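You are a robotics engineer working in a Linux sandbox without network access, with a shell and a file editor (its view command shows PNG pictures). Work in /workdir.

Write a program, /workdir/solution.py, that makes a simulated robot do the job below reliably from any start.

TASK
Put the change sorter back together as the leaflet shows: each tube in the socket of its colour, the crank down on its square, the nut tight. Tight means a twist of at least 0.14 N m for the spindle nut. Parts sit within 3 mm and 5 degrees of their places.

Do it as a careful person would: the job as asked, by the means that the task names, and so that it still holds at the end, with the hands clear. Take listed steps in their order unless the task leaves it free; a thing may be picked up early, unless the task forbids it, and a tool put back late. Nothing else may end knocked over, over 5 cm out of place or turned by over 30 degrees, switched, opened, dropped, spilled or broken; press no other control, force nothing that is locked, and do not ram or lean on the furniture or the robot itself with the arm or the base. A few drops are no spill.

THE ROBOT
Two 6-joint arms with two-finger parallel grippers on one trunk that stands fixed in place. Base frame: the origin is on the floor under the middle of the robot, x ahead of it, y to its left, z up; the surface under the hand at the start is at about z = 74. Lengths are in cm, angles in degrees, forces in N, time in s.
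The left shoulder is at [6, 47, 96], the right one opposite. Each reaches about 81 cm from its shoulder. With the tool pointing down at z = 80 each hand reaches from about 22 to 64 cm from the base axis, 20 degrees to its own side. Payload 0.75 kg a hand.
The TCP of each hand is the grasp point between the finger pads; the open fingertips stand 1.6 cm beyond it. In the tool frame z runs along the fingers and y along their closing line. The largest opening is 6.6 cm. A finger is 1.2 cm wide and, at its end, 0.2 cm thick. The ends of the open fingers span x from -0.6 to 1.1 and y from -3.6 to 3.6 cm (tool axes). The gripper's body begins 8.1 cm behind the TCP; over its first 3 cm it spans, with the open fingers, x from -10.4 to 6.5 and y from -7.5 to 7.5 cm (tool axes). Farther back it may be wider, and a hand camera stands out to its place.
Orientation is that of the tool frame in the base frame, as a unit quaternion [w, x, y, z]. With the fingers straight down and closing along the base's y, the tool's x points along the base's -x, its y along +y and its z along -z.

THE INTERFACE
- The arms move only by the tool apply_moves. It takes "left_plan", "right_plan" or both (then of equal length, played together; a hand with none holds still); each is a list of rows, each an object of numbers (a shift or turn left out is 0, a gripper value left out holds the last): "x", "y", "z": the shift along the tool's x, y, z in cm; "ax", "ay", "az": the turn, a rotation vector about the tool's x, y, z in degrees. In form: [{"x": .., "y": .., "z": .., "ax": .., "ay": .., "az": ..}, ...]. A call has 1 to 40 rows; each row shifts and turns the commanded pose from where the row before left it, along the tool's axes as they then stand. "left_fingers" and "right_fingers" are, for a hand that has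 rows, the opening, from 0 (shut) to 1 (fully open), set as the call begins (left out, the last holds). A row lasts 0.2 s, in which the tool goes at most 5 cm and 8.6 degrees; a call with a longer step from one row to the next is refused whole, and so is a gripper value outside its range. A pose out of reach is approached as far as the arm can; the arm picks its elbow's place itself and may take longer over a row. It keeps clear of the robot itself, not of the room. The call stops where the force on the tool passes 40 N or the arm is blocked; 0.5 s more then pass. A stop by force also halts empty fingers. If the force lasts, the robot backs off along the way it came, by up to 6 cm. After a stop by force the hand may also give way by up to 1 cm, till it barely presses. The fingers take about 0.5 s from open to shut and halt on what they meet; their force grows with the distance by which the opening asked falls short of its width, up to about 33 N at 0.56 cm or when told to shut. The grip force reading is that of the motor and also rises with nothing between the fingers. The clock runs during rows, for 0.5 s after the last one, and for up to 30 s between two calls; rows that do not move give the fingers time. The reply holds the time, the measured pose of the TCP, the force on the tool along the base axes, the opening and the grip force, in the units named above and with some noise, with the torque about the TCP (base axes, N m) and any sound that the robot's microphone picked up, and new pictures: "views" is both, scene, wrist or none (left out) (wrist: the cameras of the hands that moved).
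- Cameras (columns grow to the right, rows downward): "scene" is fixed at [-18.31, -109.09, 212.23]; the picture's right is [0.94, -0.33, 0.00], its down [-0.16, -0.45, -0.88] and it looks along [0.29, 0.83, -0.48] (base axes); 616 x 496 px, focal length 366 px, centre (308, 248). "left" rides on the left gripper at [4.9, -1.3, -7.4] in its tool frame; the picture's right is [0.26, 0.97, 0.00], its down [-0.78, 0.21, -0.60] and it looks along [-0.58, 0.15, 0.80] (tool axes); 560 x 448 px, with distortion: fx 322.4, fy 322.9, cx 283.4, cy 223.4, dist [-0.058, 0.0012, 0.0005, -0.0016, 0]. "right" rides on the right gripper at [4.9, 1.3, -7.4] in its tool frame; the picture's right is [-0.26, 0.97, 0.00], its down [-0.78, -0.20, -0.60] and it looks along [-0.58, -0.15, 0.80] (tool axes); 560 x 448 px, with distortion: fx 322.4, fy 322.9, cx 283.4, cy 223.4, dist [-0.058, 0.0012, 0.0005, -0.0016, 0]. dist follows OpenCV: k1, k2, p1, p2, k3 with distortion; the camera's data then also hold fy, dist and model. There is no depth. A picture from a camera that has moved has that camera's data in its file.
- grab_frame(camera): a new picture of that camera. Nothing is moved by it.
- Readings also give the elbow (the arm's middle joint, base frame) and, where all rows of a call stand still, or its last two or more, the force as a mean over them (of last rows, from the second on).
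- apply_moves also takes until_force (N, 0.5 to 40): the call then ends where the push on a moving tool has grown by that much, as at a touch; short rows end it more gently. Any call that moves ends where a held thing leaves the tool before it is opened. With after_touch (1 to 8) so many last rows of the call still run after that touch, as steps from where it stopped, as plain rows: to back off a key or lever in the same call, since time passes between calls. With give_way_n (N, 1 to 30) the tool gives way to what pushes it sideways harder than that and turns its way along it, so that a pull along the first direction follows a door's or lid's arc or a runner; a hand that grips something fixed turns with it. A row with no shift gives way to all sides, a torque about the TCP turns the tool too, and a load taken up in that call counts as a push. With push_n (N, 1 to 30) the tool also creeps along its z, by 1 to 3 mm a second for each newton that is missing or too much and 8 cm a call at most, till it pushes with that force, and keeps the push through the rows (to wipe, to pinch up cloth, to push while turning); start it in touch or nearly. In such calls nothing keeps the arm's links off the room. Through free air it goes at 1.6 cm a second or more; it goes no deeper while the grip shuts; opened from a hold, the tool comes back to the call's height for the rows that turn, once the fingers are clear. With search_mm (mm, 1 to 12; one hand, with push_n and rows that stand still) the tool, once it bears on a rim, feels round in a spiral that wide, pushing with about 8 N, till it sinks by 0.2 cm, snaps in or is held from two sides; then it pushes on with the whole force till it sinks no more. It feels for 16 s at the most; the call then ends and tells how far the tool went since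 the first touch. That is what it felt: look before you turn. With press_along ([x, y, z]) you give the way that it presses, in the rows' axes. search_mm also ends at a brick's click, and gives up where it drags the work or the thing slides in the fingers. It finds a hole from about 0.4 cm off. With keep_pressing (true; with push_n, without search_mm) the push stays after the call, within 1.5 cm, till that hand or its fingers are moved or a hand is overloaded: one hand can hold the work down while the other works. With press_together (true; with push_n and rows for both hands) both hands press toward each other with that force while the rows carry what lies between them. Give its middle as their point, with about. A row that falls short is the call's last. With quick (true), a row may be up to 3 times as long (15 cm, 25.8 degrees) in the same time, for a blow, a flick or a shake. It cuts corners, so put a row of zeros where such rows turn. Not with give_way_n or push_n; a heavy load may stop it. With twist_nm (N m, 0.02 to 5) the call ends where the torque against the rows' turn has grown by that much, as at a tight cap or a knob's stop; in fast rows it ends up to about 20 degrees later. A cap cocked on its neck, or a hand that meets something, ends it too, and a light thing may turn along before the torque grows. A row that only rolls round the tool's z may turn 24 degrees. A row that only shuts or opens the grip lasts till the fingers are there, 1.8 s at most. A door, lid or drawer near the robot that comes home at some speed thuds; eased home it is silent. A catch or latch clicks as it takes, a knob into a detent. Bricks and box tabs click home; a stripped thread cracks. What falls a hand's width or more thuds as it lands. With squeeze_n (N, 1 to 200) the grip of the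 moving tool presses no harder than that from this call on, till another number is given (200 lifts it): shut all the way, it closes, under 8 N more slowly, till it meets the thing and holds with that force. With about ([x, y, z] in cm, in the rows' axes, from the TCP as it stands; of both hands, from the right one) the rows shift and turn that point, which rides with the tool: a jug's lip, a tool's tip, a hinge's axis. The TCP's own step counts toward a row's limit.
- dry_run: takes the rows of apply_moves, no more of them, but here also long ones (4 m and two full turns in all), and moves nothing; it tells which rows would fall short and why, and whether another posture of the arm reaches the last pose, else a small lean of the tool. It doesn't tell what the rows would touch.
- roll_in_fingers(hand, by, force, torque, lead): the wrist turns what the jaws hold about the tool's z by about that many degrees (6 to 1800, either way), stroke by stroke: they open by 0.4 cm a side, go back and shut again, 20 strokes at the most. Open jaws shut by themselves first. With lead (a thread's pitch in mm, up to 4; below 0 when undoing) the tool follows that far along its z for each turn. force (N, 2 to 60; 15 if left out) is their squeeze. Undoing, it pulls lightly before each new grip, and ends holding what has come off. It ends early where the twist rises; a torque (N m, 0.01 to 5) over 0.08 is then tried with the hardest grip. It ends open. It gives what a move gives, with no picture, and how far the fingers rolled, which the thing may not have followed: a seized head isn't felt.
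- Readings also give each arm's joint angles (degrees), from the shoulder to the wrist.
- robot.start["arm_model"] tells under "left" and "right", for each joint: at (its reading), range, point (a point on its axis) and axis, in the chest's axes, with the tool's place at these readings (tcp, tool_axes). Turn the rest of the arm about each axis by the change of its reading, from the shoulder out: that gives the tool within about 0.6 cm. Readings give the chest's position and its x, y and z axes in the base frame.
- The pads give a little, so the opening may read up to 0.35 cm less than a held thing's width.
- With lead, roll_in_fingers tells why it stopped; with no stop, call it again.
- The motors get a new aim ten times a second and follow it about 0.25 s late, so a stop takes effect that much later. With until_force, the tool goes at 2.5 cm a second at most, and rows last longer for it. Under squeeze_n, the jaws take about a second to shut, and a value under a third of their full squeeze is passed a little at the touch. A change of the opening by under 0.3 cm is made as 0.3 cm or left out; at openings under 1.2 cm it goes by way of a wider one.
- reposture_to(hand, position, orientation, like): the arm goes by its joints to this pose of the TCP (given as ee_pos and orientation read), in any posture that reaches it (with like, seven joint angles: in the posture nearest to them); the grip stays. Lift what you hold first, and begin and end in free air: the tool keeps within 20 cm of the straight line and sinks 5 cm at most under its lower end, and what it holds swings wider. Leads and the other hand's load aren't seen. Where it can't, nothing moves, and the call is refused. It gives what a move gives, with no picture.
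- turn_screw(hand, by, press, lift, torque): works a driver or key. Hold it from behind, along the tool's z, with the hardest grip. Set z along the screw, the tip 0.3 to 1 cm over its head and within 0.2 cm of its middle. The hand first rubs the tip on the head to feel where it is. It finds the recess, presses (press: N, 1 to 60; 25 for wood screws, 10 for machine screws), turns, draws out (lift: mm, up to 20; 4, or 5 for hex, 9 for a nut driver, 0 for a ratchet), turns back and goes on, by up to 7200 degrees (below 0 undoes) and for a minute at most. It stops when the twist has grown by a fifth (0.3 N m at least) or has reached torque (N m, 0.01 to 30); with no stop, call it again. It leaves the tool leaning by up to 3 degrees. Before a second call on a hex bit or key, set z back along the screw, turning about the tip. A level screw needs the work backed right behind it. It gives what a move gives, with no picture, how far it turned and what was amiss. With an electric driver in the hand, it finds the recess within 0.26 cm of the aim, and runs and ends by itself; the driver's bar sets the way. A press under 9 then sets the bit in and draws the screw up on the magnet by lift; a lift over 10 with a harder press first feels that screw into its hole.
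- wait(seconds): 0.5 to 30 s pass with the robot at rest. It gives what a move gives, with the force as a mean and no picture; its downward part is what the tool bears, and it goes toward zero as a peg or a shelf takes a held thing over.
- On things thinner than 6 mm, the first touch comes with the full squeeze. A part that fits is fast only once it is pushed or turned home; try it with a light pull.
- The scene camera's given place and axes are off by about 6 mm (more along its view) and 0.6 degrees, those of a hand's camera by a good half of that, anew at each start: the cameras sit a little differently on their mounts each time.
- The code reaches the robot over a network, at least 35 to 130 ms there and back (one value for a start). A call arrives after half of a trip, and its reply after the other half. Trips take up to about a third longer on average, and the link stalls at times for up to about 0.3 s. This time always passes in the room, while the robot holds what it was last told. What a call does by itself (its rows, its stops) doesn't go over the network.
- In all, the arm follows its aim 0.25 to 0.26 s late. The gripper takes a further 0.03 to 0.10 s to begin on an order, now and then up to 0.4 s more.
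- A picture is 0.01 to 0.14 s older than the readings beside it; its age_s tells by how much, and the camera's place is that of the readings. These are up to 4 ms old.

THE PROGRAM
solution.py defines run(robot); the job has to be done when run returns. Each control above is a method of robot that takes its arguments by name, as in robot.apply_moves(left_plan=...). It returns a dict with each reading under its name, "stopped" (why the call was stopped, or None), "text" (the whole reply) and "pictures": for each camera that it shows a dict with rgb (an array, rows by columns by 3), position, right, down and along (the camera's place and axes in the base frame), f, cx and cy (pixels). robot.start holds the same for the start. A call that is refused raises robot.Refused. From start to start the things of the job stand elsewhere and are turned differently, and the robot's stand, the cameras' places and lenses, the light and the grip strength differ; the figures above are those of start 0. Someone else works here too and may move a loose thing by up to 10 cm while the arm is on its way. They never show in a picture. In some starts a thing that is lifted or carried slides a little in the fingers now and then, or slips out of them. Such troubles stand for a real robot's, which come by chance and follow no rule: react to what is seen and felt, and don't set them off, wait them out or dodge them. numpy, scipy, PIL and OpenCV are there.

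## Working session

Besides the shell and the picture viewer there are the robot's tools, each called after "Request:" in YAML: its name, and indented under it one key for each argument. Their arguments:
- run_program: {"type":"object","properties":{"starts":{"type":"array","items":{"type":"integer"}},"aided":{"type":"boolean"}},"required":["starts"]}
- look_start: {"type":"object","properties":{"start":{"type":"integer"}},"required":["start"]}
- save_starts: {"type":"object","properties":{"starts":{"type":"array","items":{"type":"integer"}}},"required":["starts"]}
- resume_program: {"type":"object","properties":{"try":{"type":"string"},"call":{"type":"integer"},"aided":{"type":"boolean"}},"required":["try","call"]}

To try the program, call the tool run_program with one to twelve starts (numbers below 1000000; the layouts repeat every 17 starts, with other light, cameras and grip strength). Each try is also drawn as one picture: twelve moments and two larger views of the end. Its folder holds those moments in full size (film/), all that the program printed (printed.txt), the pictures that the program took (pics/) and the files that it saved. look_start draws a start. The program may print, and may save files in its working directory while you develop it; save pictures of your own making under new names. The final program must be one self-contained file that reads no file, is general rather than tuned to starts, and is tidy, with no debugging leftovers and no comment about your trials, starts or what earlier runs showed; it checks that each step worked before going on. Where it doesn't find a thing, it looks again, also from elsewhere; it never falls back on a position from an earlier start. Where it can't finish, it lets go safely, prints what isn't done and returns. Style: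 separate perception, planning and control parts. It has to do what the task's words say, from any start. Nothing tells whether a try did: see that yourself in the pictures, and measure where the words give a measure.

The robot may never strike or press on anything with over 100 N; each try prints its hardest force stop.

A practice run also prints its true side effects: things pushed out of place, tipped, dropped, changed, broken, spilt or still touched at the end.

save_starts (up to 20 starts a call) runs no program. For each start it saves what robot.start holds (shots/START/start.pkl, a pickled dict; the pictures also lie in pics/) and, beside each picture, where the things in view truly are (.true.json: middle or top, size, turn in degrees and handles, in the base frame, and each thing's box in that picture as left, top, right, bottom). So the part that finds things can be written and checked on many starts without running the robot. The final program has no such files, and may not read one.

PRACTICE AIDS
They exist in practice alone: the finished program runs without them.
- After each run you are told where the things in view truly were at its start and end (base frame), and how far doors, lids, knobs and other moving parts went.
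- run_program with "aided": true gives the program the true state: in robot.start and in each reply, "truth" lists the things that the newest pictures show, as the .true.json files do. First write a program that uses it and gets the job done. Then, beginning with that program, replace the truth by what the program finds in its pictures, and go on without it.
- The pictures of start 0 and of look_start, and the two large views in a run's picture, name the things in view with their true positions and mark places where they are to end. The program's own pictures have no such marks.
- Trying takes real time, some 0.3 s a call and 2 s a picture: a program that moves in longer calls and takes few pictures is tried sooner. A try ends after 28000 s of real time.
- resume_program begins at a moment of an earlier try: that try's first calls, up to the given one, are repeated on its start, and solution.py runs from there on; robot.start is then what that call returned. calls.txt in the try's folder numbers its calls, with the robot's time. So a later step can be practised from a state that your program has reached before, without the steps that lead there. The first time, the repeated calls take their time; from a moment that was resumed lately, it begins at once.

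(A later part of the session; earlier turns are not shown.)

```bash
cd /workdir; cat src/d_world.py
```

```text
# =============================================================================
# Perception: where the hands and the parts truly are
# =============================================================================

TABLE_LEVEL = 74.0
WORK_AREA = np.array([[16, -56], [86, 62]])
TABLE_SPOTS = np.array([(x, y, 0) for x in np.arange(19, 83, 3.0) for y in np.arange(-52, 58, 3.0)])


def covariance(lengths, angles):
    """Covariance of a twist with these standard deviations."""
    return np.diag(np.r_[np.broadcast_to(lengths, 3), np.radians(np.broadcast_to(angles, 3))] ** 2)


def on_table(length, angle, pose=np.eye(4)):
    """Covariance of a part at this pose that may slide and turn on the table."""
    tilt = 0.05 if is_standing(pose) else 3
    carry = np.kron(np.eye(2), pose[:3, :3].T)
    return carry @ covariance((length, length, tilt / 20), (tilt, tilt, angle)) @ carry.T


def upright(pose):
    """The pose stood upright at z = 0."""
    return shift(*pose[:2, 3]) @ turn('z', yaw_of(pose))


def is_standing(pose):
    """Whether a part at this pose over the table stands on it as it should."""
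    return lean_of(pose) < 5 and abs(pose[2, 3]) < 0.2


class World:
    """A Kalman filter over the errors of both arms and the poses of the parts.

    Each pose is kept in the frame of its holder: the table, a hand or another part.
    """

    OFFSETS = np.array([1.3, 1.2, 1.1, 2.7, 2.2, 3.2])
    GIVE = np.array([0, 0.4, 0.6, 0.3, 0.3, 0])
    FLEX = np.array([0.1, 0.1, 0.12, 0.15, 0.15, 0.15])
    FLEX_TRAVEL = 40.0
    MODEL_ERROR = covariance(0.012, 0.12)

    def __init__(self, start):
        cameras = [hand + ' camera' for hand in HANDS]
        sizes = {**dict.fromkeys(HANDS, 18), **dict.fromkeys(['table', *cameras, *PARTS], 6)}
        ends = np.cumsum(list(sizes.values()))
        self.slots = {name: slice(end - size, end) for (name, size), end in zip(sizes.items(), ends)}
        self.spread = np.zeros((ends[-1],) * 2)
        self.linkages = {hand: Linkage(hand) for hand in HANDS}
        self.holders, self.poses, self.joints, self.openings = {}, {}, {}, {}
        self.put('table', None, shift(z=TABLE_LEVEL), covariance((0, 0, 0.3), 0))
        for hand, camera in zip(HANDS, cameras):
            self.put(camera, hand, CAMERA_MOUNT[hand], covariance(0.25, 0.4))
            self.joints[hand] = read_joints(hand, start)
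            self._block(hand)[:] = np.diag(np.r_[self.OFFSETS, self.GIVE, self.FLEX] ** 2)
        self.read(start)

    def _block(self, name):
        return self.spread[self.slots[name], self.slots[name]]

    def _map(self, name, rows):
        """Makes the errors of one name this linear function of all the errors."""
        change = np.eye(len(self.spread))
        change[self.slots[name]] = rows
        self.spread = change @ self.spread @ change.T

    def read(self, reply):
        """Takes in the readings of a reply."""
        for hand in HANDS:
            joints = read_joints(hand, reply)
            kept = np.exp(-np.abs(joints - self.joints[hand]).max() / self.FLEX_TRAVEL)
            self.linkages[hand].errors[2] *= kept
            self._map(hand, np.eye(len(self.spread))[self.slots[hand]] * np.repeat([1, 1, kept], 6)[:, None])
            self._block(hand)[12:, 12:] += np.diag(self.FLEX ** 2) * (1 - kept ** 2)
            self.joints[hand], self.openings[hand] = joints, reply[hand + '_gripper_width']

    def locate(self, name):
        """A pose in the base frame, and the twist there that each of the errors gives it."""
        motion = np.zeros((6, len(self.spread)))
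        if name is None:
            return np.eye(4), motion
        if name in HANDS:
            frames, pose = self.linkages[name].chain(self.joints[name])
            twists = joint_twists(frames)
            motion[:, self.slots[name]] = np.hstack([twists, twists * joint_loads(self.joints[name]), twists])
        else:
            holder, motion = self.locate(self.holders[name])
            pose = holder @ self.poses[name]
            motion[:, self.slots[name]] = adjoint(pose)
        return pose, motion

    def between(self, frame, name):
        """A pose in the frame of another, and the twist in its own axes that each error gives it."""
        (origin, origin_motion), (pose, motion) = self.locate(frame), self.locate(name)
        return inverse(origin) @ pose, adjoint(inverse(pose)) @ (motion - origin_motion)

    def pose(self, name, frame=None):
        return self.between(frame, name)[0]

    def doubt(self, name, frame=None):
        """Covariance of a pose in the frame of another."""
        motion = self.between(frame, name)[1]
        return motion @ self.spread @ motion.T

    def knows(self, name):
        """Whether the place of a thing, and of all that holds it, is known."""
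        return name is None or name in HANDS or (name in self.holders and self.knows(self.holders[name]))

    def parts(self):
        return [name for name in PARTS if self.knows(name)]

    def put(self, name, holder, pose, spread):
        self.holders[name], self.poses[name] = holder, pose
        self._map(name, 0)
        self._block(name)[:] = spread

    def forget(self, name):
        del self.holders[name], self.poses[name]

    def loosen(self, name, spread):
        self._block(name)[:] += spread

    def play(self, name, slide, give=0.0):
        """Covariance of how a held part slides and swings on the pads, and how they give."""
        carry = adjoint(inverse(self.poses[name]) @ shift(z=0.7))
        return carry @ covariance((slide, give, slide), (10 * give, 25 * slide, 10 * give)) @ carry.T

    def hand_over(self, name, holder, spread):
        """Gives a part, where it is, to another holder."""
        self.poses[name], motion = self.between(holder, name)
        self.holders[name] = holder
        self._map(name, motion)
        self.loosen(name, spread)

    def observe(self, frame, name, pose, information, gradient=0):
        """Takes in what is known of a pose in the frame of another."""
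        total, identity = np.zeros(len(self.spread)), np.eye(len(self.spread))
        for _ in range(3):
            estimate, motion = self.between(frame, name)
            pull = motion.T @ (gradient - information @ pose_twist(inverse(pose) @ estimate))
            damping = np.linalg.inv(identity + self.spread @ motion.T @ information @ motion)
            step = damping @ (self.spread @ pull - total)
            total += step
            for hand in HANDS:
                self.linkages[hand].errors += step[self.slots[hand]].reshape(3, 6)
            for body in self.poses:
                self.poses[body] = self.poses[body] @ twist_pose(step[self.slots[body]])
        spread = damping @ self.spread
        self.spread = (spread + spread.T) / 2

    def take_in(self, hand, name, sighting):
        """Takes in a sighting by a hand's camera, trusting it no more than the models deserve."""
        share = np.linalg.inv(np.eye(6) + sighting.information @ self.MODEL_ERROR)
        self.observe(hand + ' camera', name, sighting.pose, share @ sighting.information, share @ sighting.gradient)

    def balls(self, hand):
        """Centres and radii of balls that cover an arm, without its fingers."""
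        return self.linkages[hand].balls(self.joints[hand], BODY_BALLS)


def is_good(seen):
    return seen is not None and seen.edges > 0.42 and seen.colours > np.interp(seen.edges, [0.45, 0.6], [0.5, 0.25])


def is_bad(seen):
    if seen.shown < 0.55:
        return seen.shown > 0.3 and seen.edges < 0.25
    return seen.edges < 0.4 or (seen.edges < 0.55 and seen.colours < 0.25)


def worth_of(seen):
    return seen.edges * seen.colours * seen.shown ** 0.3


def in_line_with(shape, pose, bodies):
    """Those of the bodies, in a camera's frame, that may hide some of a body at this pose."""
    middle, chosen = transform(pose, shape.centre[None])[0], []
    for body, place in bodies:
        centre = transform(place, body.centre[None])[0]
        nearest = middle * np.clip(centre @ middle / (middle @ middle), 0, 1)
        if np.linalg.norm(centre - nearest) < shape.radius + body.radius:
            chosen.append((body, place))
    return chosen


class Search:
    """Seeks a lost part in any pose, on the table or on other things, in pictures from different places."""

    # camera: its pose over the table; rays: to the patches of the part's key colour; areas: theirs, at 1 cm;
    # channels: how blue the bare table looks, the saturation and the brightness, each by a telling difference.
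    View = namedtuple('View', 'picture camera rays areas channels')
    # host: what holds the part, if it has fallen into a seat, else the table.
    Fit = namedtuple('Fit', 'worth pose host sure')
    CAMERA_ERROR, GUESS_ERROR = covariance(0.12, 0.3), covariance(0.3, 4)

    def __init__(self, world, name, random):
        self.world, self.part, self.random = world, PARTS[name], random
        self.seats = [SEATS[name], STAND_SEAT] if name == 'shield' else [SEATS[name]]
        self.origin = self.focus = transform(world.pose(name, 'table'), self.part.shape.centre[None])[0]
        self.views, self.bodies, self.leads = [], [], []
        rolls = range(0, 360 if self.part.symmetry == 360 else 181, 30)
        pitches = (0, -22, 22) if self.part.symmetry > 90 else (0,)
        self.turns = np.array([turn('z', yaw) @ turn('y', pitch) @ turn('x', roll)
                               for yaw, pitch, roll in product(range(0, 360, 20), pitches, rolls)])

    def likely_places(self, count):
        """Points over the table, round and under the focus, at which to look for the part."""
        return np.c_[self.random.normal(self.focus[:2], 4.5, (count, 2)), self.random.uniform(1, self.focus[2] + 2, count)]

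    def others(self, view, pose):
        """The known parts that may hide the lost one at this pose, in the camera's frame."""
        table = inverse(view.camera)
        return in_line_with(self.part.shape, table @ pose, [(shape, table @ place) for shape, place in self.bodies])

    def room(self, points):
        """Least distance from the points to the table and to the known parts."""
        return min(points[:, 2].min(),
                   *(shape.distance(transform(inverse(pose), points)).min() for shape, pose in self.bodies))

    def view_of(self, picture):
        camera = self.world.pose(picture.hand + ' camera', 'table')
        bare = np.isinf(picture.cover).astype(np.uint8)
        for shape, pose in self.bodies:
            points = transform(inverse(camera) @ pose, shape.samples)
            if unit(points)[:, 2].max() > 0.55:
                cv2.fillConvexPoly(bare, cv2.convexHull(picture.lens.project(points).astype(np.int32)), 0)
        bare = cv2.erode(bare, np.ones((7, 7), np.uint8))
        middles, areas = (np.concatenate([column[:6] for column in columns]) for columns in
                          zip(picture.blobs(self.part.key[0]), picture.blobs(self.part.key[0], bare)))
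        red, green, blue = cv2.split(cv2.GaussianBlur(picture.image, (0, 0), 1.5))
        channels = cv2.merge([np.where(bare, (blue - red) / (red + green + blue + 1e-3), np.nan) / 0.012,
                              picture.hsv[..., 1] / 0.06, np.log(picture.hsv[..., 2] + 0.02) / 0.5])
        return self.View(picture, camera, unit(picture.lens.rays(middles)) @ camera[:3, :3].T,
                         areas / picture.lens.focal.prod(), channels)

    def seeds(self):
        """Points, with their covariances, at which the newest rays cross earlier ones; the likeliest first."""
        new, slack, crossings = self.views[0], self.part.key[2] + 0.2, []
        for old in self.views[1:]:
            eyes = np.array([new.camera[:3, 3], old.camera[:3, 3]])
            for i, j in product(range(len(new.rays)), range(len(old.rays))):
                rays = np.array([new.rays[i], old.rays[j]])
                across = np.eye(3) - rays[:, None] * rays[:, :, None]
                doubt = np.linalg.pinv(across.sum(0))
                point = doubt @ np.einsum('kij,kj->i', across, eyes)
                miss = np.linalg.norm(across[0] @ (point - eyes[0]))
                shares = np.array([new.areas[i], old.areas[j]]) * ((point - eyes) ** 2).sum(1) / self.part.patch
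                if (rays[0] @ rays[1] < 0.98 and miss < 1.5 * slack and -2 < point[2] < 24 and shares.max() > 0.1
                        and (point[:2] > WORK_AREA[0] - 5).all() and (point[:2] < WORK_AREA[1] + 5).all()):
                    cost = (miss / slack + np.abs(np.log(shares)).mean() + abs(self.room(point[None]) - 1.5) / 3
                            + np.linalg.norm((point - self.origin)[:2]) / 12)
                    crossings.append((cost, point, doubt * slack ** 2))
        seeds = []
        for _, point, doubt in sorted(crossings, key=lambda crossing: crossing[0]):
            if all(np.linalg.norm(point - other) > 2 * slack for other, _ in seeds):
                seeds.append((point, doubt))
        return seeds[:3]

    def marks_worth(self, view, pose):
        """How well a picture shows the marks of the part at this pose; below 0 if they are lacking."""
        lens, pose, worth = view.picture.lens, inverse(view.camera) @ pose, 0
        for channel, higher, lower, normals in self.part.marks:
            points = transform(pose, np.array([higher, lower]))
            shown = (((unit(inverse(pose)[:3, 3] - higher) * normals).sum(1) > 0.4)
                     & lens.sees(points, view.picture.cover).all(0))
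            first, second = sample(view.channels, lens.project(points))[..., channel]
            worth += 0.3 * np.nansum(np.clip(first - second - 0.25, -1, 1)[shown]) / max(shown.sum(), 4)
        return worth

    def guesses(self, point, doubt):
        """The poses about a seed, with their covariances, that best match the newest picture."""
        shape, key, view = self.part.shape, shift(*self.part.key[1]), self.views[0]
        poses = shift(*point) @ self.turns @ inverse(key)
        lowest = transform(poses, shape.samples)[..., 2].min(1)
        guesses = []
        for pose in poses[lowest > -0.2 * shape.radius - 1.5 * doubt[2, 2] ** 0.5]:
            spread = covariance(0, 9)
            spread[:3, :3] = pose[:3, :3].T @ doubt @ pose[:3, :3]
            spread = adjoint(key) @ spread @ adjoint(key).T
            near, score = seek_outline(shape, inverse(view.camera) @ pose, spread, view.picture,
                                       self.others(view, pose), self.random)
            guesses.append((score + self.marks_worth(view, view.camera @ near), view.camera @ near, spread))
        return [guess[1:] for guess in sorted(guesses, key=lambda guess: -guess[0])[:16]]

    def refine(self, pose, spread, homes):
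        """Fits a guess to all the pictures, twice over."""
        shape = self.part.shape
        for widening in (1, 0.3):
            doubt, sightings = widening * spread, []
            for view in self.views[::-1]:
                expected, doubt = inverse(view.camera) @ pose, doubt + self.CAMERA_ERROR
                others = self.others(view, pose)
                near, score = seek_outline(shape, expected, doubt, view.picture, others, self.random)
                seen = fit_outline(shape, near, expected, doubt, view.picture, others) if np.isfinite(score) else None
                sightings += [seen] if seen else []
                if is_good(seen):
                    pose, doubt = view.camera @ seen.pose, np.linalg.inv(np.linalg.inv(doubt) + seen.information)
        marks = sum(self.marks_worth(view, pose) for view in self.views)
        worths = np.array([worth_of(seen) for seen in sightings if is_good(seen)])
        host = next((host for host, home in homes.items()
                     if gap(home, pose)[0] < 0.5 and lean_of(pose) < 8), 'table')
        marked = marks > 0.08 or not self.part.marks or host != 'table'
        sure = (worths > 0.36).sum() >= 2 if marked else marks >= 0 and (worths > 0.55).sum() >= 3
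        self.log.append((marks, sightings))
        return self.Fit(marks + sum(map(worth_of, sightings)) + 0.03 * pose[2, 2], pose, host,
                        sure and not any(map(is_bad, sightings)))

    def add(self, picture):
        """Takes in a picture; returns the fit of the part, once it is sure."""
        world = self.world
        self.bodies = [(PARTS[name].shape, world.pose(name, 'table')) for name in world.parts()]
        self.views = [self.view_of(picture), *self.views[:2]]
        homes = {seat.host: world.pose(seat.host, 'table') @ seat.pose for seat in self.seats if world.knows(seat.host)}
        guesses = [(pose, self.GUESS_ERROR) for pose in (*homes.values(), *self.leads)]
        guesses += [guess for seed in self.seeds() for guess in self.guesses(*seed)]
        self.log = []
        fits = [self.refine(*guess, homes) for guess in guesses]
        self.log = list(zip(fits, self.log))
        fits = [fit for fit in sorted(fits, key=lambda fit: -fit.worth)
                if fit.worth > 0.7 and abs(self.room(transform(fit.pose, self.part.shape.edges[:, :3]))) < 0.5]
        self.leads = [fit.pose for fit in fits[:3]]
        self.focus = transform(fits[0].pose, self.part.shape.centre[None])[0] if fits else self.origin
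        return fits[0] if fits and fits[0].sure else None


class Vision:
    """Finds the parts in the hand cameras' pictures and keeps the world up to date."""

    def __init__(self, world, start):
        self.world = world
        self.lenses = {hand: Lens(start['pictures'][hand]) for hand in HANDS}
        self.greys = {hand: [] for hand in HANDS}
        self.misses = dict.fromkeys(PARTS, 0)
        self.last_poses = {'base': shift(45, 0, TABLE_LEVEL)}
        self.searches, self.fitted = {}, set()
        self.random = np.random.default_rng(0)
        self.log = []

    def develop(self, hand, data):
        """The picture that a hand's camera has just taken, by the table's colour in its first ones."""
        lens, rgb, greys, cover = self.lenses[hand], data['rgb'], self.greys[hand], self.cover(hand)
        if len(greys) < 5:
            spots = transform(self.world.pose('table', hand + ' camera'), TABLE_SPOTS[TABLE_SPOTS[:, 0] < 68])
            spots = spots[lens.sees(spots, cover) & (np.linalg.norm(spots, axis=1) > 25)]
            if len(spots) > 35:
                greys.append(np.median(sample(cv2.blur(rgb, (5, 5)), lens.project(spots)[None])[0], 0))
        return Picture(hand, lens, rgb, np.median(greys or rgb[np.isinf(cover)], 0), cover)

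    def cover(self, hand):
        """Depth of the robot at each pixel of a hand's camera."""
        world, camera = self.world, hand + ' camera'
        centres, radii = world.balls(OTHER_HAND[hand])
        return self.lenses[hand].cover([(world.pose(each, camera), world.openings[each]) for each in HANDS], 3,
                                       zip(transform(inverse(world.pose(camera)), centres), radii))

    def calibrate(self, picture):
        """Finds how the camera sits on its hand from the empty fingers."""
        world, hand = self.world, picture.hand
        fingers, expected = Fingers(world.openings[hand]), world.pose(hand, hand + ' camera')
        spread = world.doubt(hand, hand + ' camera') + World.MODEL_ERROR
        picture.cover = np.full_like(picture.cover, np.inf)
        pose, _ = seek_outline(fingers, expected, spread, picture, (), self.random)
        sighting = fit_outline(fingers, pose, expected, spread, picture, (), (12, 6, 3))
        if sighting and sighting.edges > 0.5:
            world.take_in(hand, hand, sighting)
        picture.cover = self.cover(hand)

    def others(self, picture, name, pose):
        """The parts that may hide some of a part at this pose, in the camera's frame."""
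        world = self.world
        places = {other: world.pose(other, picture.hand + ' camera') for other in world.parts() if other != name}
        places.update({other: pose @ world.poses[other] for other in world.poses if world.holders[other] == name})
        return in_line_with(PARTS[name].shape, pose, [(PARTS[other].shape, place) for other, place in places.items()])

    def sight(self, picture, name, slack=0):
        """Fits a known part to the picture, near where it is thought to be."""
        camera, shape = picture.hand + ' camera', PARTS[name].shape
        expected = self.world.pose(name, camera)
        spread = self.world.doubt(name, camera) + 4 * World.MODEL_ERROR + slack
        others = self.others(picture, name, expected)
        pose, score = seek_outline(shape, expected, spread, picture, others, self.random)
        return fit_outline(shape, pose, expected, spread, picture, others) if np.isfinite(score) else None

    def track(self, picture, name):
        """Follows a part; tells if it is where it should be, or None if the picture cannot tell."""
        world = self.world
        if np.linalg.norm(world.pose(name, picture.hand + ' camera')[:3, 3]) > 62:
            return None
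        seen = self.sight(picture, name)
        if seen is None or seen.shown < 0.12:
            return None
        if name not in self.fitted and (seen.edges < 0.58 or not is_good(seen)):
            holder = world.holders[name]
            slack = (world.play(name, 0.3, 0.03) if holder in HANDS else
                     on_table(0.8, 6, world.poses[name]) if holder == 'table' else covariance(0.35, 5))
            loose = self.sight(picture, name, slack)
            if is_good(loose) and loose.shown > 0.3 and loose.edges > seen.edges + 0.09:
                world.loosen(name, slack)
                seen = loose
        self.log.append((picture.hand, name, seen))
        if is_good(seen):
            world.take_in(picture.hand, name, seen)
            return True
        return False if is_bad(seen) else None

    def seeds(self, picture, name, level):
        """Places at this level over the table, not yet taken, at which the picture shows a part's key colour."""
        world, colour = self.world, PARTS[name].key[0]
        camera = world.pose(picture.hand + ' camera', 'table')
        middles, areas = picture.blobs(colour)
        rays = picture.lens.rays(middles) @ camera[:3, :3].T
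        depths = (level - camera[2, 3]) / np.minimum(rays[:, 2], -1e-3)
        places = camera[:3, 3] + depths[:, None] * rays
        shares = areas * (depths / picture.lens.focal[0]) ** 2 / PARTS[name].patch
        usable = ((depths < 70) & (shares > 0.15) & (shares < 3.5)
                  & ((places[:, :2] > WORK_AREA[0]) & (places[:, :2] < WORK_AREA[1])).all(1))
        for other in world.parts():
            if other != name:
                local, shape = transform(world.pose('table', other), places), PARTS[other].shape
                usable &= ((local < shape.low - 0.3) | (local > shape.high + 0.3))[:, :2].any(1)
        return places[usable][:4]

    def guesses(self, picture, name):
        """Poses on the table near which a part may stand; one that was lost may not have moved."""
        part, key = PARTS[name], np.array(PARTS[name].key[1])
        for place, yaw in product(self.seeds(picture, name, key[2]), range(0, part.symmetry, 20)):
            yield shift(*place) @ turn('z', yaw) @ shift(*-key)
        if name in self.last_poses:
            yield upright(self.last_poses[name])

    def discover(self, picture, name):
        """The best sighting of a part anywhere on the table."""
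        part, camera = PARTS[name], picture.hand + ' camera'
        table, table_doubt = self.world.pose('table', camera), self.world.doubt('table', camera)
        key, slack, guesses = shift(*part.key[1]), part.key[2], []
        for guess in self.guesses(picture, name):
            carry, ray = adjoint(inverse(guess)), unit(inverse(table @ guess @ key)[:3, 3])
            free = carry @ table_doubt @ carry.T + on_table(30, 9, guess)
            across = (np.eye(3) - np.outer(ray, ray)) @ adjoint(inverse(key))[:3] / slack
            spread = np.linalg.inv(np.linalg.inv(free) + across.T @ across)
            others = self.others(picture, name, table @ guess)
            guesses.append((*seek_outline(part.shape, table @ guess, spread, picture, others, self.random),
                            spread, others))
        sightings = []
        for pose, _, spread, others in sorted(guesses, key=lambda guess: -guess[1])[:3]:
            pose, _ = seek_outline(part.shape, pose, spread / 3, picture, others, self.random)
            sightings.append(fit_outline(part.shape, pose, pose, spread, picture, others))
        return max(filter(None, sightings), key=worth_of, default=None)

    def find(self, picture, name):
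        """Seeks a part anywhere on the table; tells if it was found."""
        world, seen = self.world, self.discover(picture, name)
        shown, colours = (0.4, 0.5) if name == 'base' else (0.8, 0.7)
        if not is_good(seen) or seen.shown < shown or seen.colours < colours:
            return False
        world.put(name, 'table', upright(world.pose(picture.hand + ' camera', 'table') @ seen.pose), on_table(20, 30))
        world.take_in(picture.hand, name, seen)
        if name == 'stand' and 'shield' not in (*world.poses, *self.searches):
            world.put('shield', 'stand', shift(z=STAND_FLOOR), covariance((0.3, 0.05, 0.03), (2, 0.3, 0.5)))
        return True

    def retrieve(self, picture, name):
        """Goes on with the search for a lost part; tells if it was found."""
        fit = self.searches[name].add(picture)
        if fit:
            if fit.host == 'table' and is_standing(fit.pose):
                self.world.put(name, 'table', upright(fit.pose), on_table(0.3, 3))
            else:
                self.world.put(name, fit.host, self.world.pose('table', fit.host) @ fit.pose, covariance(0.2, 2.5))
            del self.searches[name]
            note('found', name, fit.host, fit.pose[:3, 3], 'z', fit.pose[:3, 2], 'yaw', yaw_of(fit.pose), fit.worth)
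        return bool(fit)

    def lose(self, name):
        """Forgets where a part is; one that can be picked up may have come to lie in any pose."""
        note('lose', name)
        world = self.world
        poses = {each: world.pose(each) for each in world.parts()}
        if name in SEATS:
            self.searches[name] = Search(world, name, self.random)
        world.forget(name)
        self.last_poses.update({each: pose for each, pose in poses.items() if not world.knows(each)})
        self.misses[name] = 0

    def update(self, pictures):
        """Follows the known parts and seeks the missing ones; returns the names of those seen."""
        world, verdicts = self.world, {}
        for picture in pictures:
            for name in sorted(PARTS, key=lambda name: -PARTS[name].patch):
                if world.knows(name):
                    verdicts.setdefault(name, []).append(self.track(picture, name))
                elif name not in (*world.poses, *self.searches, 'shield') and (name == 'base' or world.knows('base')):
                    verdicts.setdefault(name, []).append(self.find(picture, name) or None)
            for name in list(self.searches) if world.knows('base') else ():
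                verdicts.setdefault(name, []).append(self.retrieve(picture, name) or None)
        if 'rail' in self.fitted and any(verdicts.get('rail', ())):
            verdicts['base'].append(True)       # the rail shows where the base is, which it largely hides
        for name, verdict in verdicts.items():
            self.misses[name] = 0 if any(verdict) else self.misses[name] + verdict.count(False)
        return {name for name, verdict in verdicts.items() if any(verdict)}
```

```bash
cd /workdir; cat src/g_workbench.py src/h_delivery.py
```

```text
# =============================================================================
# Control: both arms, with their cameras, among the parts
# =============================================================================

class Workbench:
    """Looks, and moves either hand clear of everything that is known to be on the table."""

    LEAFLET = Shape(9, Box((70, 100), (-60, 18), (0, 27), GLASS))
    CALIBRATION_LOOKS, SURVEY_VIEWS = 8, 36

    def __init__(self, robot):
        self.robot = robot
        self.world = World(robot.start)
        self.vision = Vision(self.world, robot.start)
        self.arms = {hand: Arm(robot, hand, self.world.read) for hand in HANDS}
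        self.random = np.random.default_rng(1)
        self.looks = 0
        self.wary = True        # whether to keep above wherever a missing part might stand

    def held(self, hand):
        return [name for name in self.world.parts() if self.world.holders[name] == hand]

    def missing(self):
        return [name for name in PARTS if not self.world.knows(name)]

    def obstacles(self, hand=None, without=(), ahead=()):
        """What may be in the way of a hand, with the postures ahead of the other; with no hand, the things alone."""
        world, table = self.world, self.world.pose('table')
        bodies = [(PARTS[name].shape, world.pose(name)) for name in world.parts()
                  if name not in without and world.holders[name] != hand]
        bodies += [(self.LEAFLET, table), (PLINTH, np.eye(4))]
        if self.missing() and self.wary:
            height = max(PARTS[name].shape.high[2] for name in self.missing()) + 0.5
            bodies.append((Shape(9, Box((17, 95), (-70, 70), (0, height), GLASS)), table))
            bodies += [(Shape(9, Box(*zip(PARTS[name].shape.low, PARTS[name].shape.high), GLASS)), pose)
                       for name, pose in self.vision.last_poses.items() if name in self.missing()]
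        balls = None
        if hand:
            other = OTHER_HAND[hand]
            postures = np.vstack([world.joints[other], *ahead])
            centres, radii = world.linkages[other].balls(postures, hand_balls(world.openings[other], coarse=True))
            balls = np.concatenate(centres), np.tile(radii, len(postures))
        return Obstacles(table[2, 3], bodies, balls)

    def carried(self, hand, opening=None):
        """Balls, in the tool's axes, that cover a hand and what it holds."""
        balls = [hand_balls(max(opening or 0, self.world.openings[hand]))]
        for name in self.held(hand):
            points = transform(self.world.pose(name, hand), PARTS[name].shape.samples)
            balls.append(np.c_[points, np.full(len(points), 0.2)])
        return np.vstack(balls)

    def look(self, *hands):
        """Takes and reads pictures; returns the names of the parts that were seen."""
        reply = self.robot.apply_moves(views='wrist', **{hand + '_plan': [{}] for hand in hands})
        for arm in self.arms.values():
            arm.note(reply)
        for name in self.held('left') + self.held('right'):
            self.world.loosen(name, self.world.play(name, 0.04))
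        self.pictures = [self.vision.develop(hand, reply['pictures'][hand]) for hand in hands]
        self.looks += 1
        if self.looks <= self.CALIBRATION_LOOKS:
            for picture in self.pictures:
                self.vision.calibrate(picture)
        return self.vision.update(self.pictures)

    def make_way(self, hand, postures):
        """Sends the other arm to rest if it is near any of these postures."""
        if self.crowded(hand, postures):
            self.rest(OTHER_HAND[hand])

    def crowded(self, hand, joints):
        other_arm = Obstacles(0, [], self.obstacles(hand).balls)
        return other_arm.arm_clearance(self.world.linkages[hand], joints, self.carried(hand)).min() < 1.0

    def travel(self, hand, goal, opening=None, yield_way=True):
        """Takes an arm round the obstacles to these joint angles; tells if there was a way."""
        arm, linkage = self.arms[hand], self.world.linkages[hand]
        route = None
        if not self.crowded(hand, goal):
            route = plan_route(linkage, arm.joints, goal, self.carried(hand, opening), self.obstacles(hand))
        if route is None:
            return yield_way and self.rest(OTHER_HAND[hand]) and self.travel(hand, goal, opening, False)
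        path = []
        for leg, (first, second) in enumerate(zip([arm.joints, *route], route)):
            if np.abs(second - first).max() > 0.01:
                line = linkage.line(first, second, 2.2 if leg in (0, len(route) - 1) else 4.2, 7.4)
                path += [(first + line[0]) / 2, *line[:-1], (np.vstack([first, line])[-2] + second) / 2, second]
        fingers = {} if opening is None or self.held(hand) else {hand + '_fingers': opening / FULL_OPENING}
        arm.follow(path or [goal], **fingers)
        return True

    def rest(self, hand):
        return self.travel(hand, resting_joints(self.world.linkages[hand]), yield_way=False)

    def line_to(self, hand, pose, step):
        """Joint angles that take a tool straight to a pose."""
        start = self.world.pose(hand)
        twist = pose_twist(inverse(start) @ pose)
        count = int(np.max(np.divide(gap(start, pose), [step, 3 * step]))) + 1
        return self.reach(hand, np.array([start @ twist_pose(twist * (i + 1) / count) for i in range(count)]))

    def reach(self, hand, tools, tolerance=0.4):
        """Joint angles that bring a tool this near to each of the poses."""
        linkage = self.world.linkages[hand]
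        path = np.clip(linkage.solve(tools, JOINT_LOW[2]), JOINT_LOW - 4, JOINT_HIGH + 1)
        if np.linalg.norm((linkage.tool(path) - tools)[..., :3, 3], axis=-1).max() > tolerance:
            raise Trouble(f'the {hand} hand cannot reach far enough')
        return path

    def back_off(self, hand):
        """Draws a hand back along its fingers, or as nearly so as it can."""
        tools = self.world.pose(hand) @ shift(z=-np.arange(1, APPROACH + 0.1))
        self.arms[hand].follow(self.reach(hand, tools, np.inf))

    def glide(self, hand, pose, step=1.5, **options):
        self.arms[hand].follow(self.line_to(hand, pose, step), **options)

    def settle(self, hand, pose, tolerance, point=(0, 0, 0), tries=3):
        """Glides to a pose, and corrects until a point of the tool is near enough its place."""
        for _ in range(tries):
            self.glide(hand, pose)
            if gap(pose @ shift(*point), self.world.pose(hand) @ shift(*point))[0] < tolerance:
                break

    def view(self, hand, points, weights, style, across=None, opening=FULL_OPENING, ahead=()):
        """Brings a hand's camera to where it sees the points; tells if it got there."""
        here = self.arms[hand].joints
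        views = plan_view(self.world.linkages[hand], here, self.vision.lenses[hand],
                          points, weights, style, self.obstacles(hand, ahead=ahead), self.random, across)
        return any(np.allclose(joints, here) or self.travel(hand, joints, opening, False) for joints in views)

    def points_on(self, name, count):
        points = transform(self.world.pose(name), PARTS[name].shape.samples)
        return points[::len(points) // count + 1]

    def inspect(self, hand, name, style=CLOSE_VIEW):
        """Looks closely at a part; tells if it was seen."""
        points = self.points_on(name, 80)
        return self.view(hand, points, np.ones(len(points)), style) and name in self.look(hand)

    def coverage(self, picture, spots):
        """How well, from 0 to 1, a picture would show a part that stood on each of the spots."""
        camera = self.world.pose(picture.hand + ' camera')
        local = transform(inverse(camera), np.array([spots, spots + [0, 0, 5]]))
        ranges = np.linalg.norm(local[0], axis=1)
        return (picture.lens.sees(local, picture.cover, 25).all(0) * np.minimum(45 / ranges, 1) ** 2
                * (camera[2, 3] - spots[:, 2] > 0.66 * ranges) * ~self.obstacles().hides(spots, camera[:3, 3]))

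    def lose_missed(self):
        """Gives up the places of parts that are no longer seen there; of a holder before what it holds."""
        world, vision = self.world, self.vision
        for name in world.parts():
            if (world.knows(name) and vision.misses[name] >= 2 and name not in vision.fitted
                    and world.holders[name] not in HANDS):
                vision.lose(name)

    def survey(self, least_views=0):
        """Looks over the table from changing places until every part on it is accounted for."""
        spots = TABLE_SPOTS + [0, 0, TABLE_LEVEL + 1.5]
        spots = spots[self.LEAFLET.distance(TABLE_SPOTS) > 0]
        coverage = np.zeros(len(spots))
        for count in range(self.SURVEY_VIEWS):
            self.lose_missed()
            if count >= least_views and not self.missing():
                return
            points, weights, style, across = spots, 0.3 ** coverage, SURVEY_VIEW, None
            for name, pose in self.vision.last_poses.items():
                if name in self.missing():
                    weights = np.where(np.linalg.norm(spots[:, :2] - pose[:2, 3], axis=1) < 14,
                                       13 * 0.3 ** coverage, weights)
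            for search in list(self.vision.searches.values())[:count % 9 < 6 and self.world.knows('base')]:
                points = transform(self.world.pose('table'), search.likely_places(200))
                weights, style = np.ones(len(points)), SEARCH_VIEW
                across = self.world.pose(self.pictures[0].hand + ' camera')[:3, 3]
            shares = {hand: weights * np.interp(points[:, 1] * SIDE[hand], [-16, 0], [1e-6, 1]) for hand in HANDS}
            if count % 3 == 0:
                hand = max(HANDS, key=lambda hand: shares[hand].sum() / (5 if self.held(hand) else 1))
                self.rest(OTHER_HAND[hand])
            self.view(hand, points, shares[hand], style, across, FULL_OPENING - 1.2 * (count % 2))
            self.look(hand)
            coverage += self.coverage(self.pictures[0], spots)
            if points is spots:
                coverage += 0.15 * shares[hand] / shares[hand].max()
        raise Defeat('not found: ' + ', '.join(self.missing()))


# =============================================================================
# Control: setting a part into its seat
# =============================================================================

def grasp_on(world, name):
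    """The grasp by which a part is now held."""
    hand = world.holders[name]
    return Grasp(world.pose(hand, name), world.openings[hand], FULL_OPENING, 0)


class Station:
    """A hand at work on a part over its seat, with the other camera watching. Heights count from the seat."""

    def __init__(self, bench, name, seat, grasps):
        """Chooses the best of each hand's grasps, and of the seat's equal places."""
        self.bench, self.world, self.name, self.seat = bench, bench.world, name, seat
        choices = []
        for hand, options in grasps.items():
            costs, spans = seat_costs(self.world.linkages[hand], options, self.world.pose(seat.host), seat,
                                      bench.obstacles(without=[name]), leeway=0.3)
            choices += [(costs[i, j], hand, options[i], spans[i, j], j) for i, j in enumerate(costs.argmin(1))]
        self.cost, self.hand, self.grasp, self.span, index = min(choices, key=lambda choice: choice[0] + choice[2].cost)
        self.place = equivalents(seat.pose, seat.turns)[index]
        self.arm, self.linkage = bench.arms[self.hand], self.world.linkages[self.hand]
        self.cameras = (self.hand,) if seat.host == 'table' else HANDS
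        note('station', name, seat.host, self.hand, self.cost, self.span)

    def frame(self):
        return self.world.pose(self.seat.host) @ self.place

    def grip(self):
        """The pose of the tool in the part's frame."""
        return self.grasp.pose

    def tool_at(self, height, aside=np.eye(4)):
        """The pose of the tool that holds the part at this height, and so far from over its place."""
        return self.frame() @ shift(z=height) @ aside @ self.seat.stance @ self.grip()

    def offset(self):
        """The part's pose, seen from its place."""
        return inverse(self.frame()) @ self.world.pose(self.name) @ inverse(self.seat.stance)

    def height(self):
        return self.offset()[2, 3]

    def ahead(self):
        """Postures that the arm is going to take."""
        low = self.tool_at(self.seat.slide, turn('z', -np.arange(0, self.span + 1, 15)))
        return self.linkage.solve(np.array([self.tool_at(rise_over(self.seat)), *low, *(low @ shift(z=-APPROACH))]))

    def watch(self):
        """Brings the other camera to where it sees the seat and the part, most of all its outer ends."""
        if self.seat.host == 'table':
            return
        own, base = PARTS[self.name].shape.samples, self.bench.points_on('base', 90)
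        radii = np.linalg.norm(own[:, :2], axis=1)
        own = own[self.bench.random.choice(len(own), 50, p=radii ** 8 / (radii ** 8).sum())]
        own = transform(self.frame() @ shift(z=self.seat.ledges[-1].height + 0.5), own)
        nearness = 1 / (3 + np.linalg.norm(base - self.frame()[:3, 3], axis=1)) ** 2
        weights = np.r_[np.full(len(own), 1 / len(own)), nearness / nearness.sum()]
        self.bench.view(OTHER_HAND[self.hand], np.vstack([own, base]), weights, SIDE_VIEW,
                        self.world.pose(self.hand + ' camera')[:3, 3], ahead=self.ahead())

    def look(self, slide):
        """Looks at the part and the base, which a slide of that length may have nudged."""
        self.world.loosen('base', on_table(slide / 3, slide))
        self.bench.look(*self.cameras)
        if self.bench.vision.misses['base'] >= 2:
            raise Trouble('the base is not where it was')


class Delivery(Station):
    """Takes a held part to a seat and sets it in."""

    # The way onto a ledge: the share of the lead, the height over it, the share of the tilt, the press in N.
    LANDING = [(1, 0.2, 1, 0), (1, 0, 1, 0), (0.3, -0.05, 1, 0.4), (-0.3, -0.1, 1, 0.7),
               (-1.2, -0.15, 1, 0.9), (-0.6, -0.2, 0.5, 0.9), (0, -0.3, 0, 0.8)]
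    LEAD = 0.17
    TRIES = 8

    def __init__(self, bench, name, seat):
        super().__init__(bench, name, seat, {bench.world.holders[name]: [grasp_on(bench.world, name)]})

    def grip(self):
        return self.world.pose(self.hand, self.name)

    def is_past(self, ledge):
        corners = transform(self.offset(), np.pad(ledge.corners, [(0, 0), (0, 1)]))
        return corners[:, 2].max() < ledge.height - 0.25

    def look(self, slide):
        """Looks at the part, which may have slid that far in the fingers."""
        self.world.loosen(self.name, self.world.play(self.name, slide, slide / 4))
        super().look(slide)

    def pressing(self, tool, force):
        """Joint angles at which the tool presses the part down with this force."""
        joints = self.bench.reach(self.hand, tool)
        return joints + force * self.linkage.bend(joints, self.world.pose(self.name)[:3, 3])

    def approach(self):
        """Carries the part over its seat and brings the other camera to watch."""
        bench, hover = self.bench, rise_over(self.seat)
        stops = self.linkage.solve(np.array([self.tool_at(hover + rise) for rise in np.arange(HOVER, 11)]))
        room = bench.obstacles(without=[self.name]).arm_clearance(self.linkage, stops, bench.carried(self.hand))
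        bench.make_way(self.hand, self.ahead())
        best = (np.minimum(room, OPEN_ROOM + 0.3) - 9 * (joint_margin(stops) < 0)).argmax()
        if not bench.travel(self.hand, stops[best]):
            raise Trouble(f'no way to the seat of the {self.name}')
        self.watch()
        self.look(0.1)
        bench.glide(self.hand, self.tool_at(hover))
        self.look(0.03)

    def lower(self, height):
        """Lets the part down along its guides, a stretch at a time."""
        while self.height() > height + 2.4:
            before = self.height()
            self.bench.glide(self.hand, self.tool_at(max(before - 2.4, height + 1.0)), 0.5, learn=False)
            self.look(0.08)
            note('lower', self.name, pose_twist(self.offset()))
            if self.height() > before - 0.3:
                raise Trouble(f'the {self.name} jams')

    def land(self, ledge):
        """Feels the part past a ledge: its low edge goes in first and is drawn against its side."""
        bench, turns = self.bench, self.seat.turns
        ways = turn('z', np.arange(turns / 2, 360, turns))[:, :3, 0]
        outward = ways[(ways @ inverse(self.frame())[:3] @ np.r_[SHOULDER[self.hand], 1]).argmin()] * (ledge.tilt != 0)
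        for attempt in range(self.TRIES):
            stray = twist_pose(bench.random.normal(size=6) * min(attempt, 4) * [0.035, 0.035, 0, 0, 0, 0.006])

            def tool(lead, rise, tilt):
                turning = tilt * ledge.tilt * np.cross(outward, [0, 0, 1]) + [0, 0, lead * ledge.swing * (-1) ** attempt]
                aside = twist_pose(np.r_[lead * self.LEAD * outward, np.radians(turning)])
                return self.tool_at(ledge.height + rise, stray @ aside)

            bench.settle(self.hand, tool(1, 0.5, 1), 0.15, self.world.pose(self.name, self.hand)[:3, 3], 2)
            note('aimed', self.name, pose_twist(self.offset()))
            self.arm.follow([self.pressing(tool(*row[:3]), row[3]) for row in self.LANDING], learn=False)
            self.look(0.08)
            note('landed', self.name, attempt, pose_twist(self.offset()), self.height() - ledge.height, self.is_past(ledge))
            if self.is_past(ledge):
                return
            self.rise_to(ledge.height + 0.8)
            self.look(0.05)
        raise Trouble(f'the {self.name} does not go in')

    def insert(self):
        """Takes the part past each ledge and down to its seat."""
        for ledge in self.seat.ledges:
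            if not self.is_past(ledge):
                self.lower(ledge.height)
                self.land(ledge)
        self.lower(self.seat.slide)
        home = self.tool_at(min(self.seat.slide, self.height()))
        self.arm.follow([*self.bench.line_to(self.hand, home, 0.5), self.pressing(home, 0.6)], learn=False)
        note('home', self.name, pose_twist(self.offset()))
        if self.seat.thread:
            self.start_thread()

    def start_thread(self):
        """Gives the nut a first stroke, pressing it down, and tries with a light pull whether it has caught."""
        self.arm.shut(8)
        turns = turn('z', -np.linspace(0, self.span, int(self.span / 4)))
        self.arm.follow([self.pressing(tool, 1.5) for tool in self.tool_at(0, turns)], learn=False)
        self.bench.glide(self.hand, self.tool_at(0.8, turns[-1]), 0.4, learn=False)
        self.look(0.15)
        note('pulled', pose_twist(self.offset()))
        if not self.is_past(self.seat.ledges[0]):
            raise Trouble('the thread has not caught')
        self.bench.glide(self.hand, self.tool_at(self.height(), turns[-1]), learn=False)

    def release(self):
        """Lets go of the part and draws the hand back."""
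        self.place = self.place @ turn('z', yaw_of(self.offset()))
        self.arm.set_fingers(release_opening(self.arm.opening) + 0.2)
        self.expect(max(self.height(), 0))
        self.bench.back_off(self.hand)

    def expect(self, drop=0.0):
        """Takes it that the part has gone into its place from this height."""
        if self.seat.host == 'table':
            tilt = lean_of(self.seat.stance)
            pose = self.place @ self.seat.stance if tilt > FALLEN else self.place
            self.world.put(self.name, 'table', pose, on_table(0.3 + min(tilt / 50, 1), 3 + min(tilt / 5, 10), pose))
        else:
            self.world.put(self.name, self.seat.host, self.place,
                           covariance((0.05, 0.05, 0.12 + drop / 3), (0.8, 0.8, 2)))
        self.bench.vision.misses[self.name] = 0

    def rise_to(self, height):
        rise = max(height - self.height(), 0.5)
        self.bench.glide(self.hand, shift(z=rise) @ self.world.pose(self.hand), 0.6, learn=False)
```

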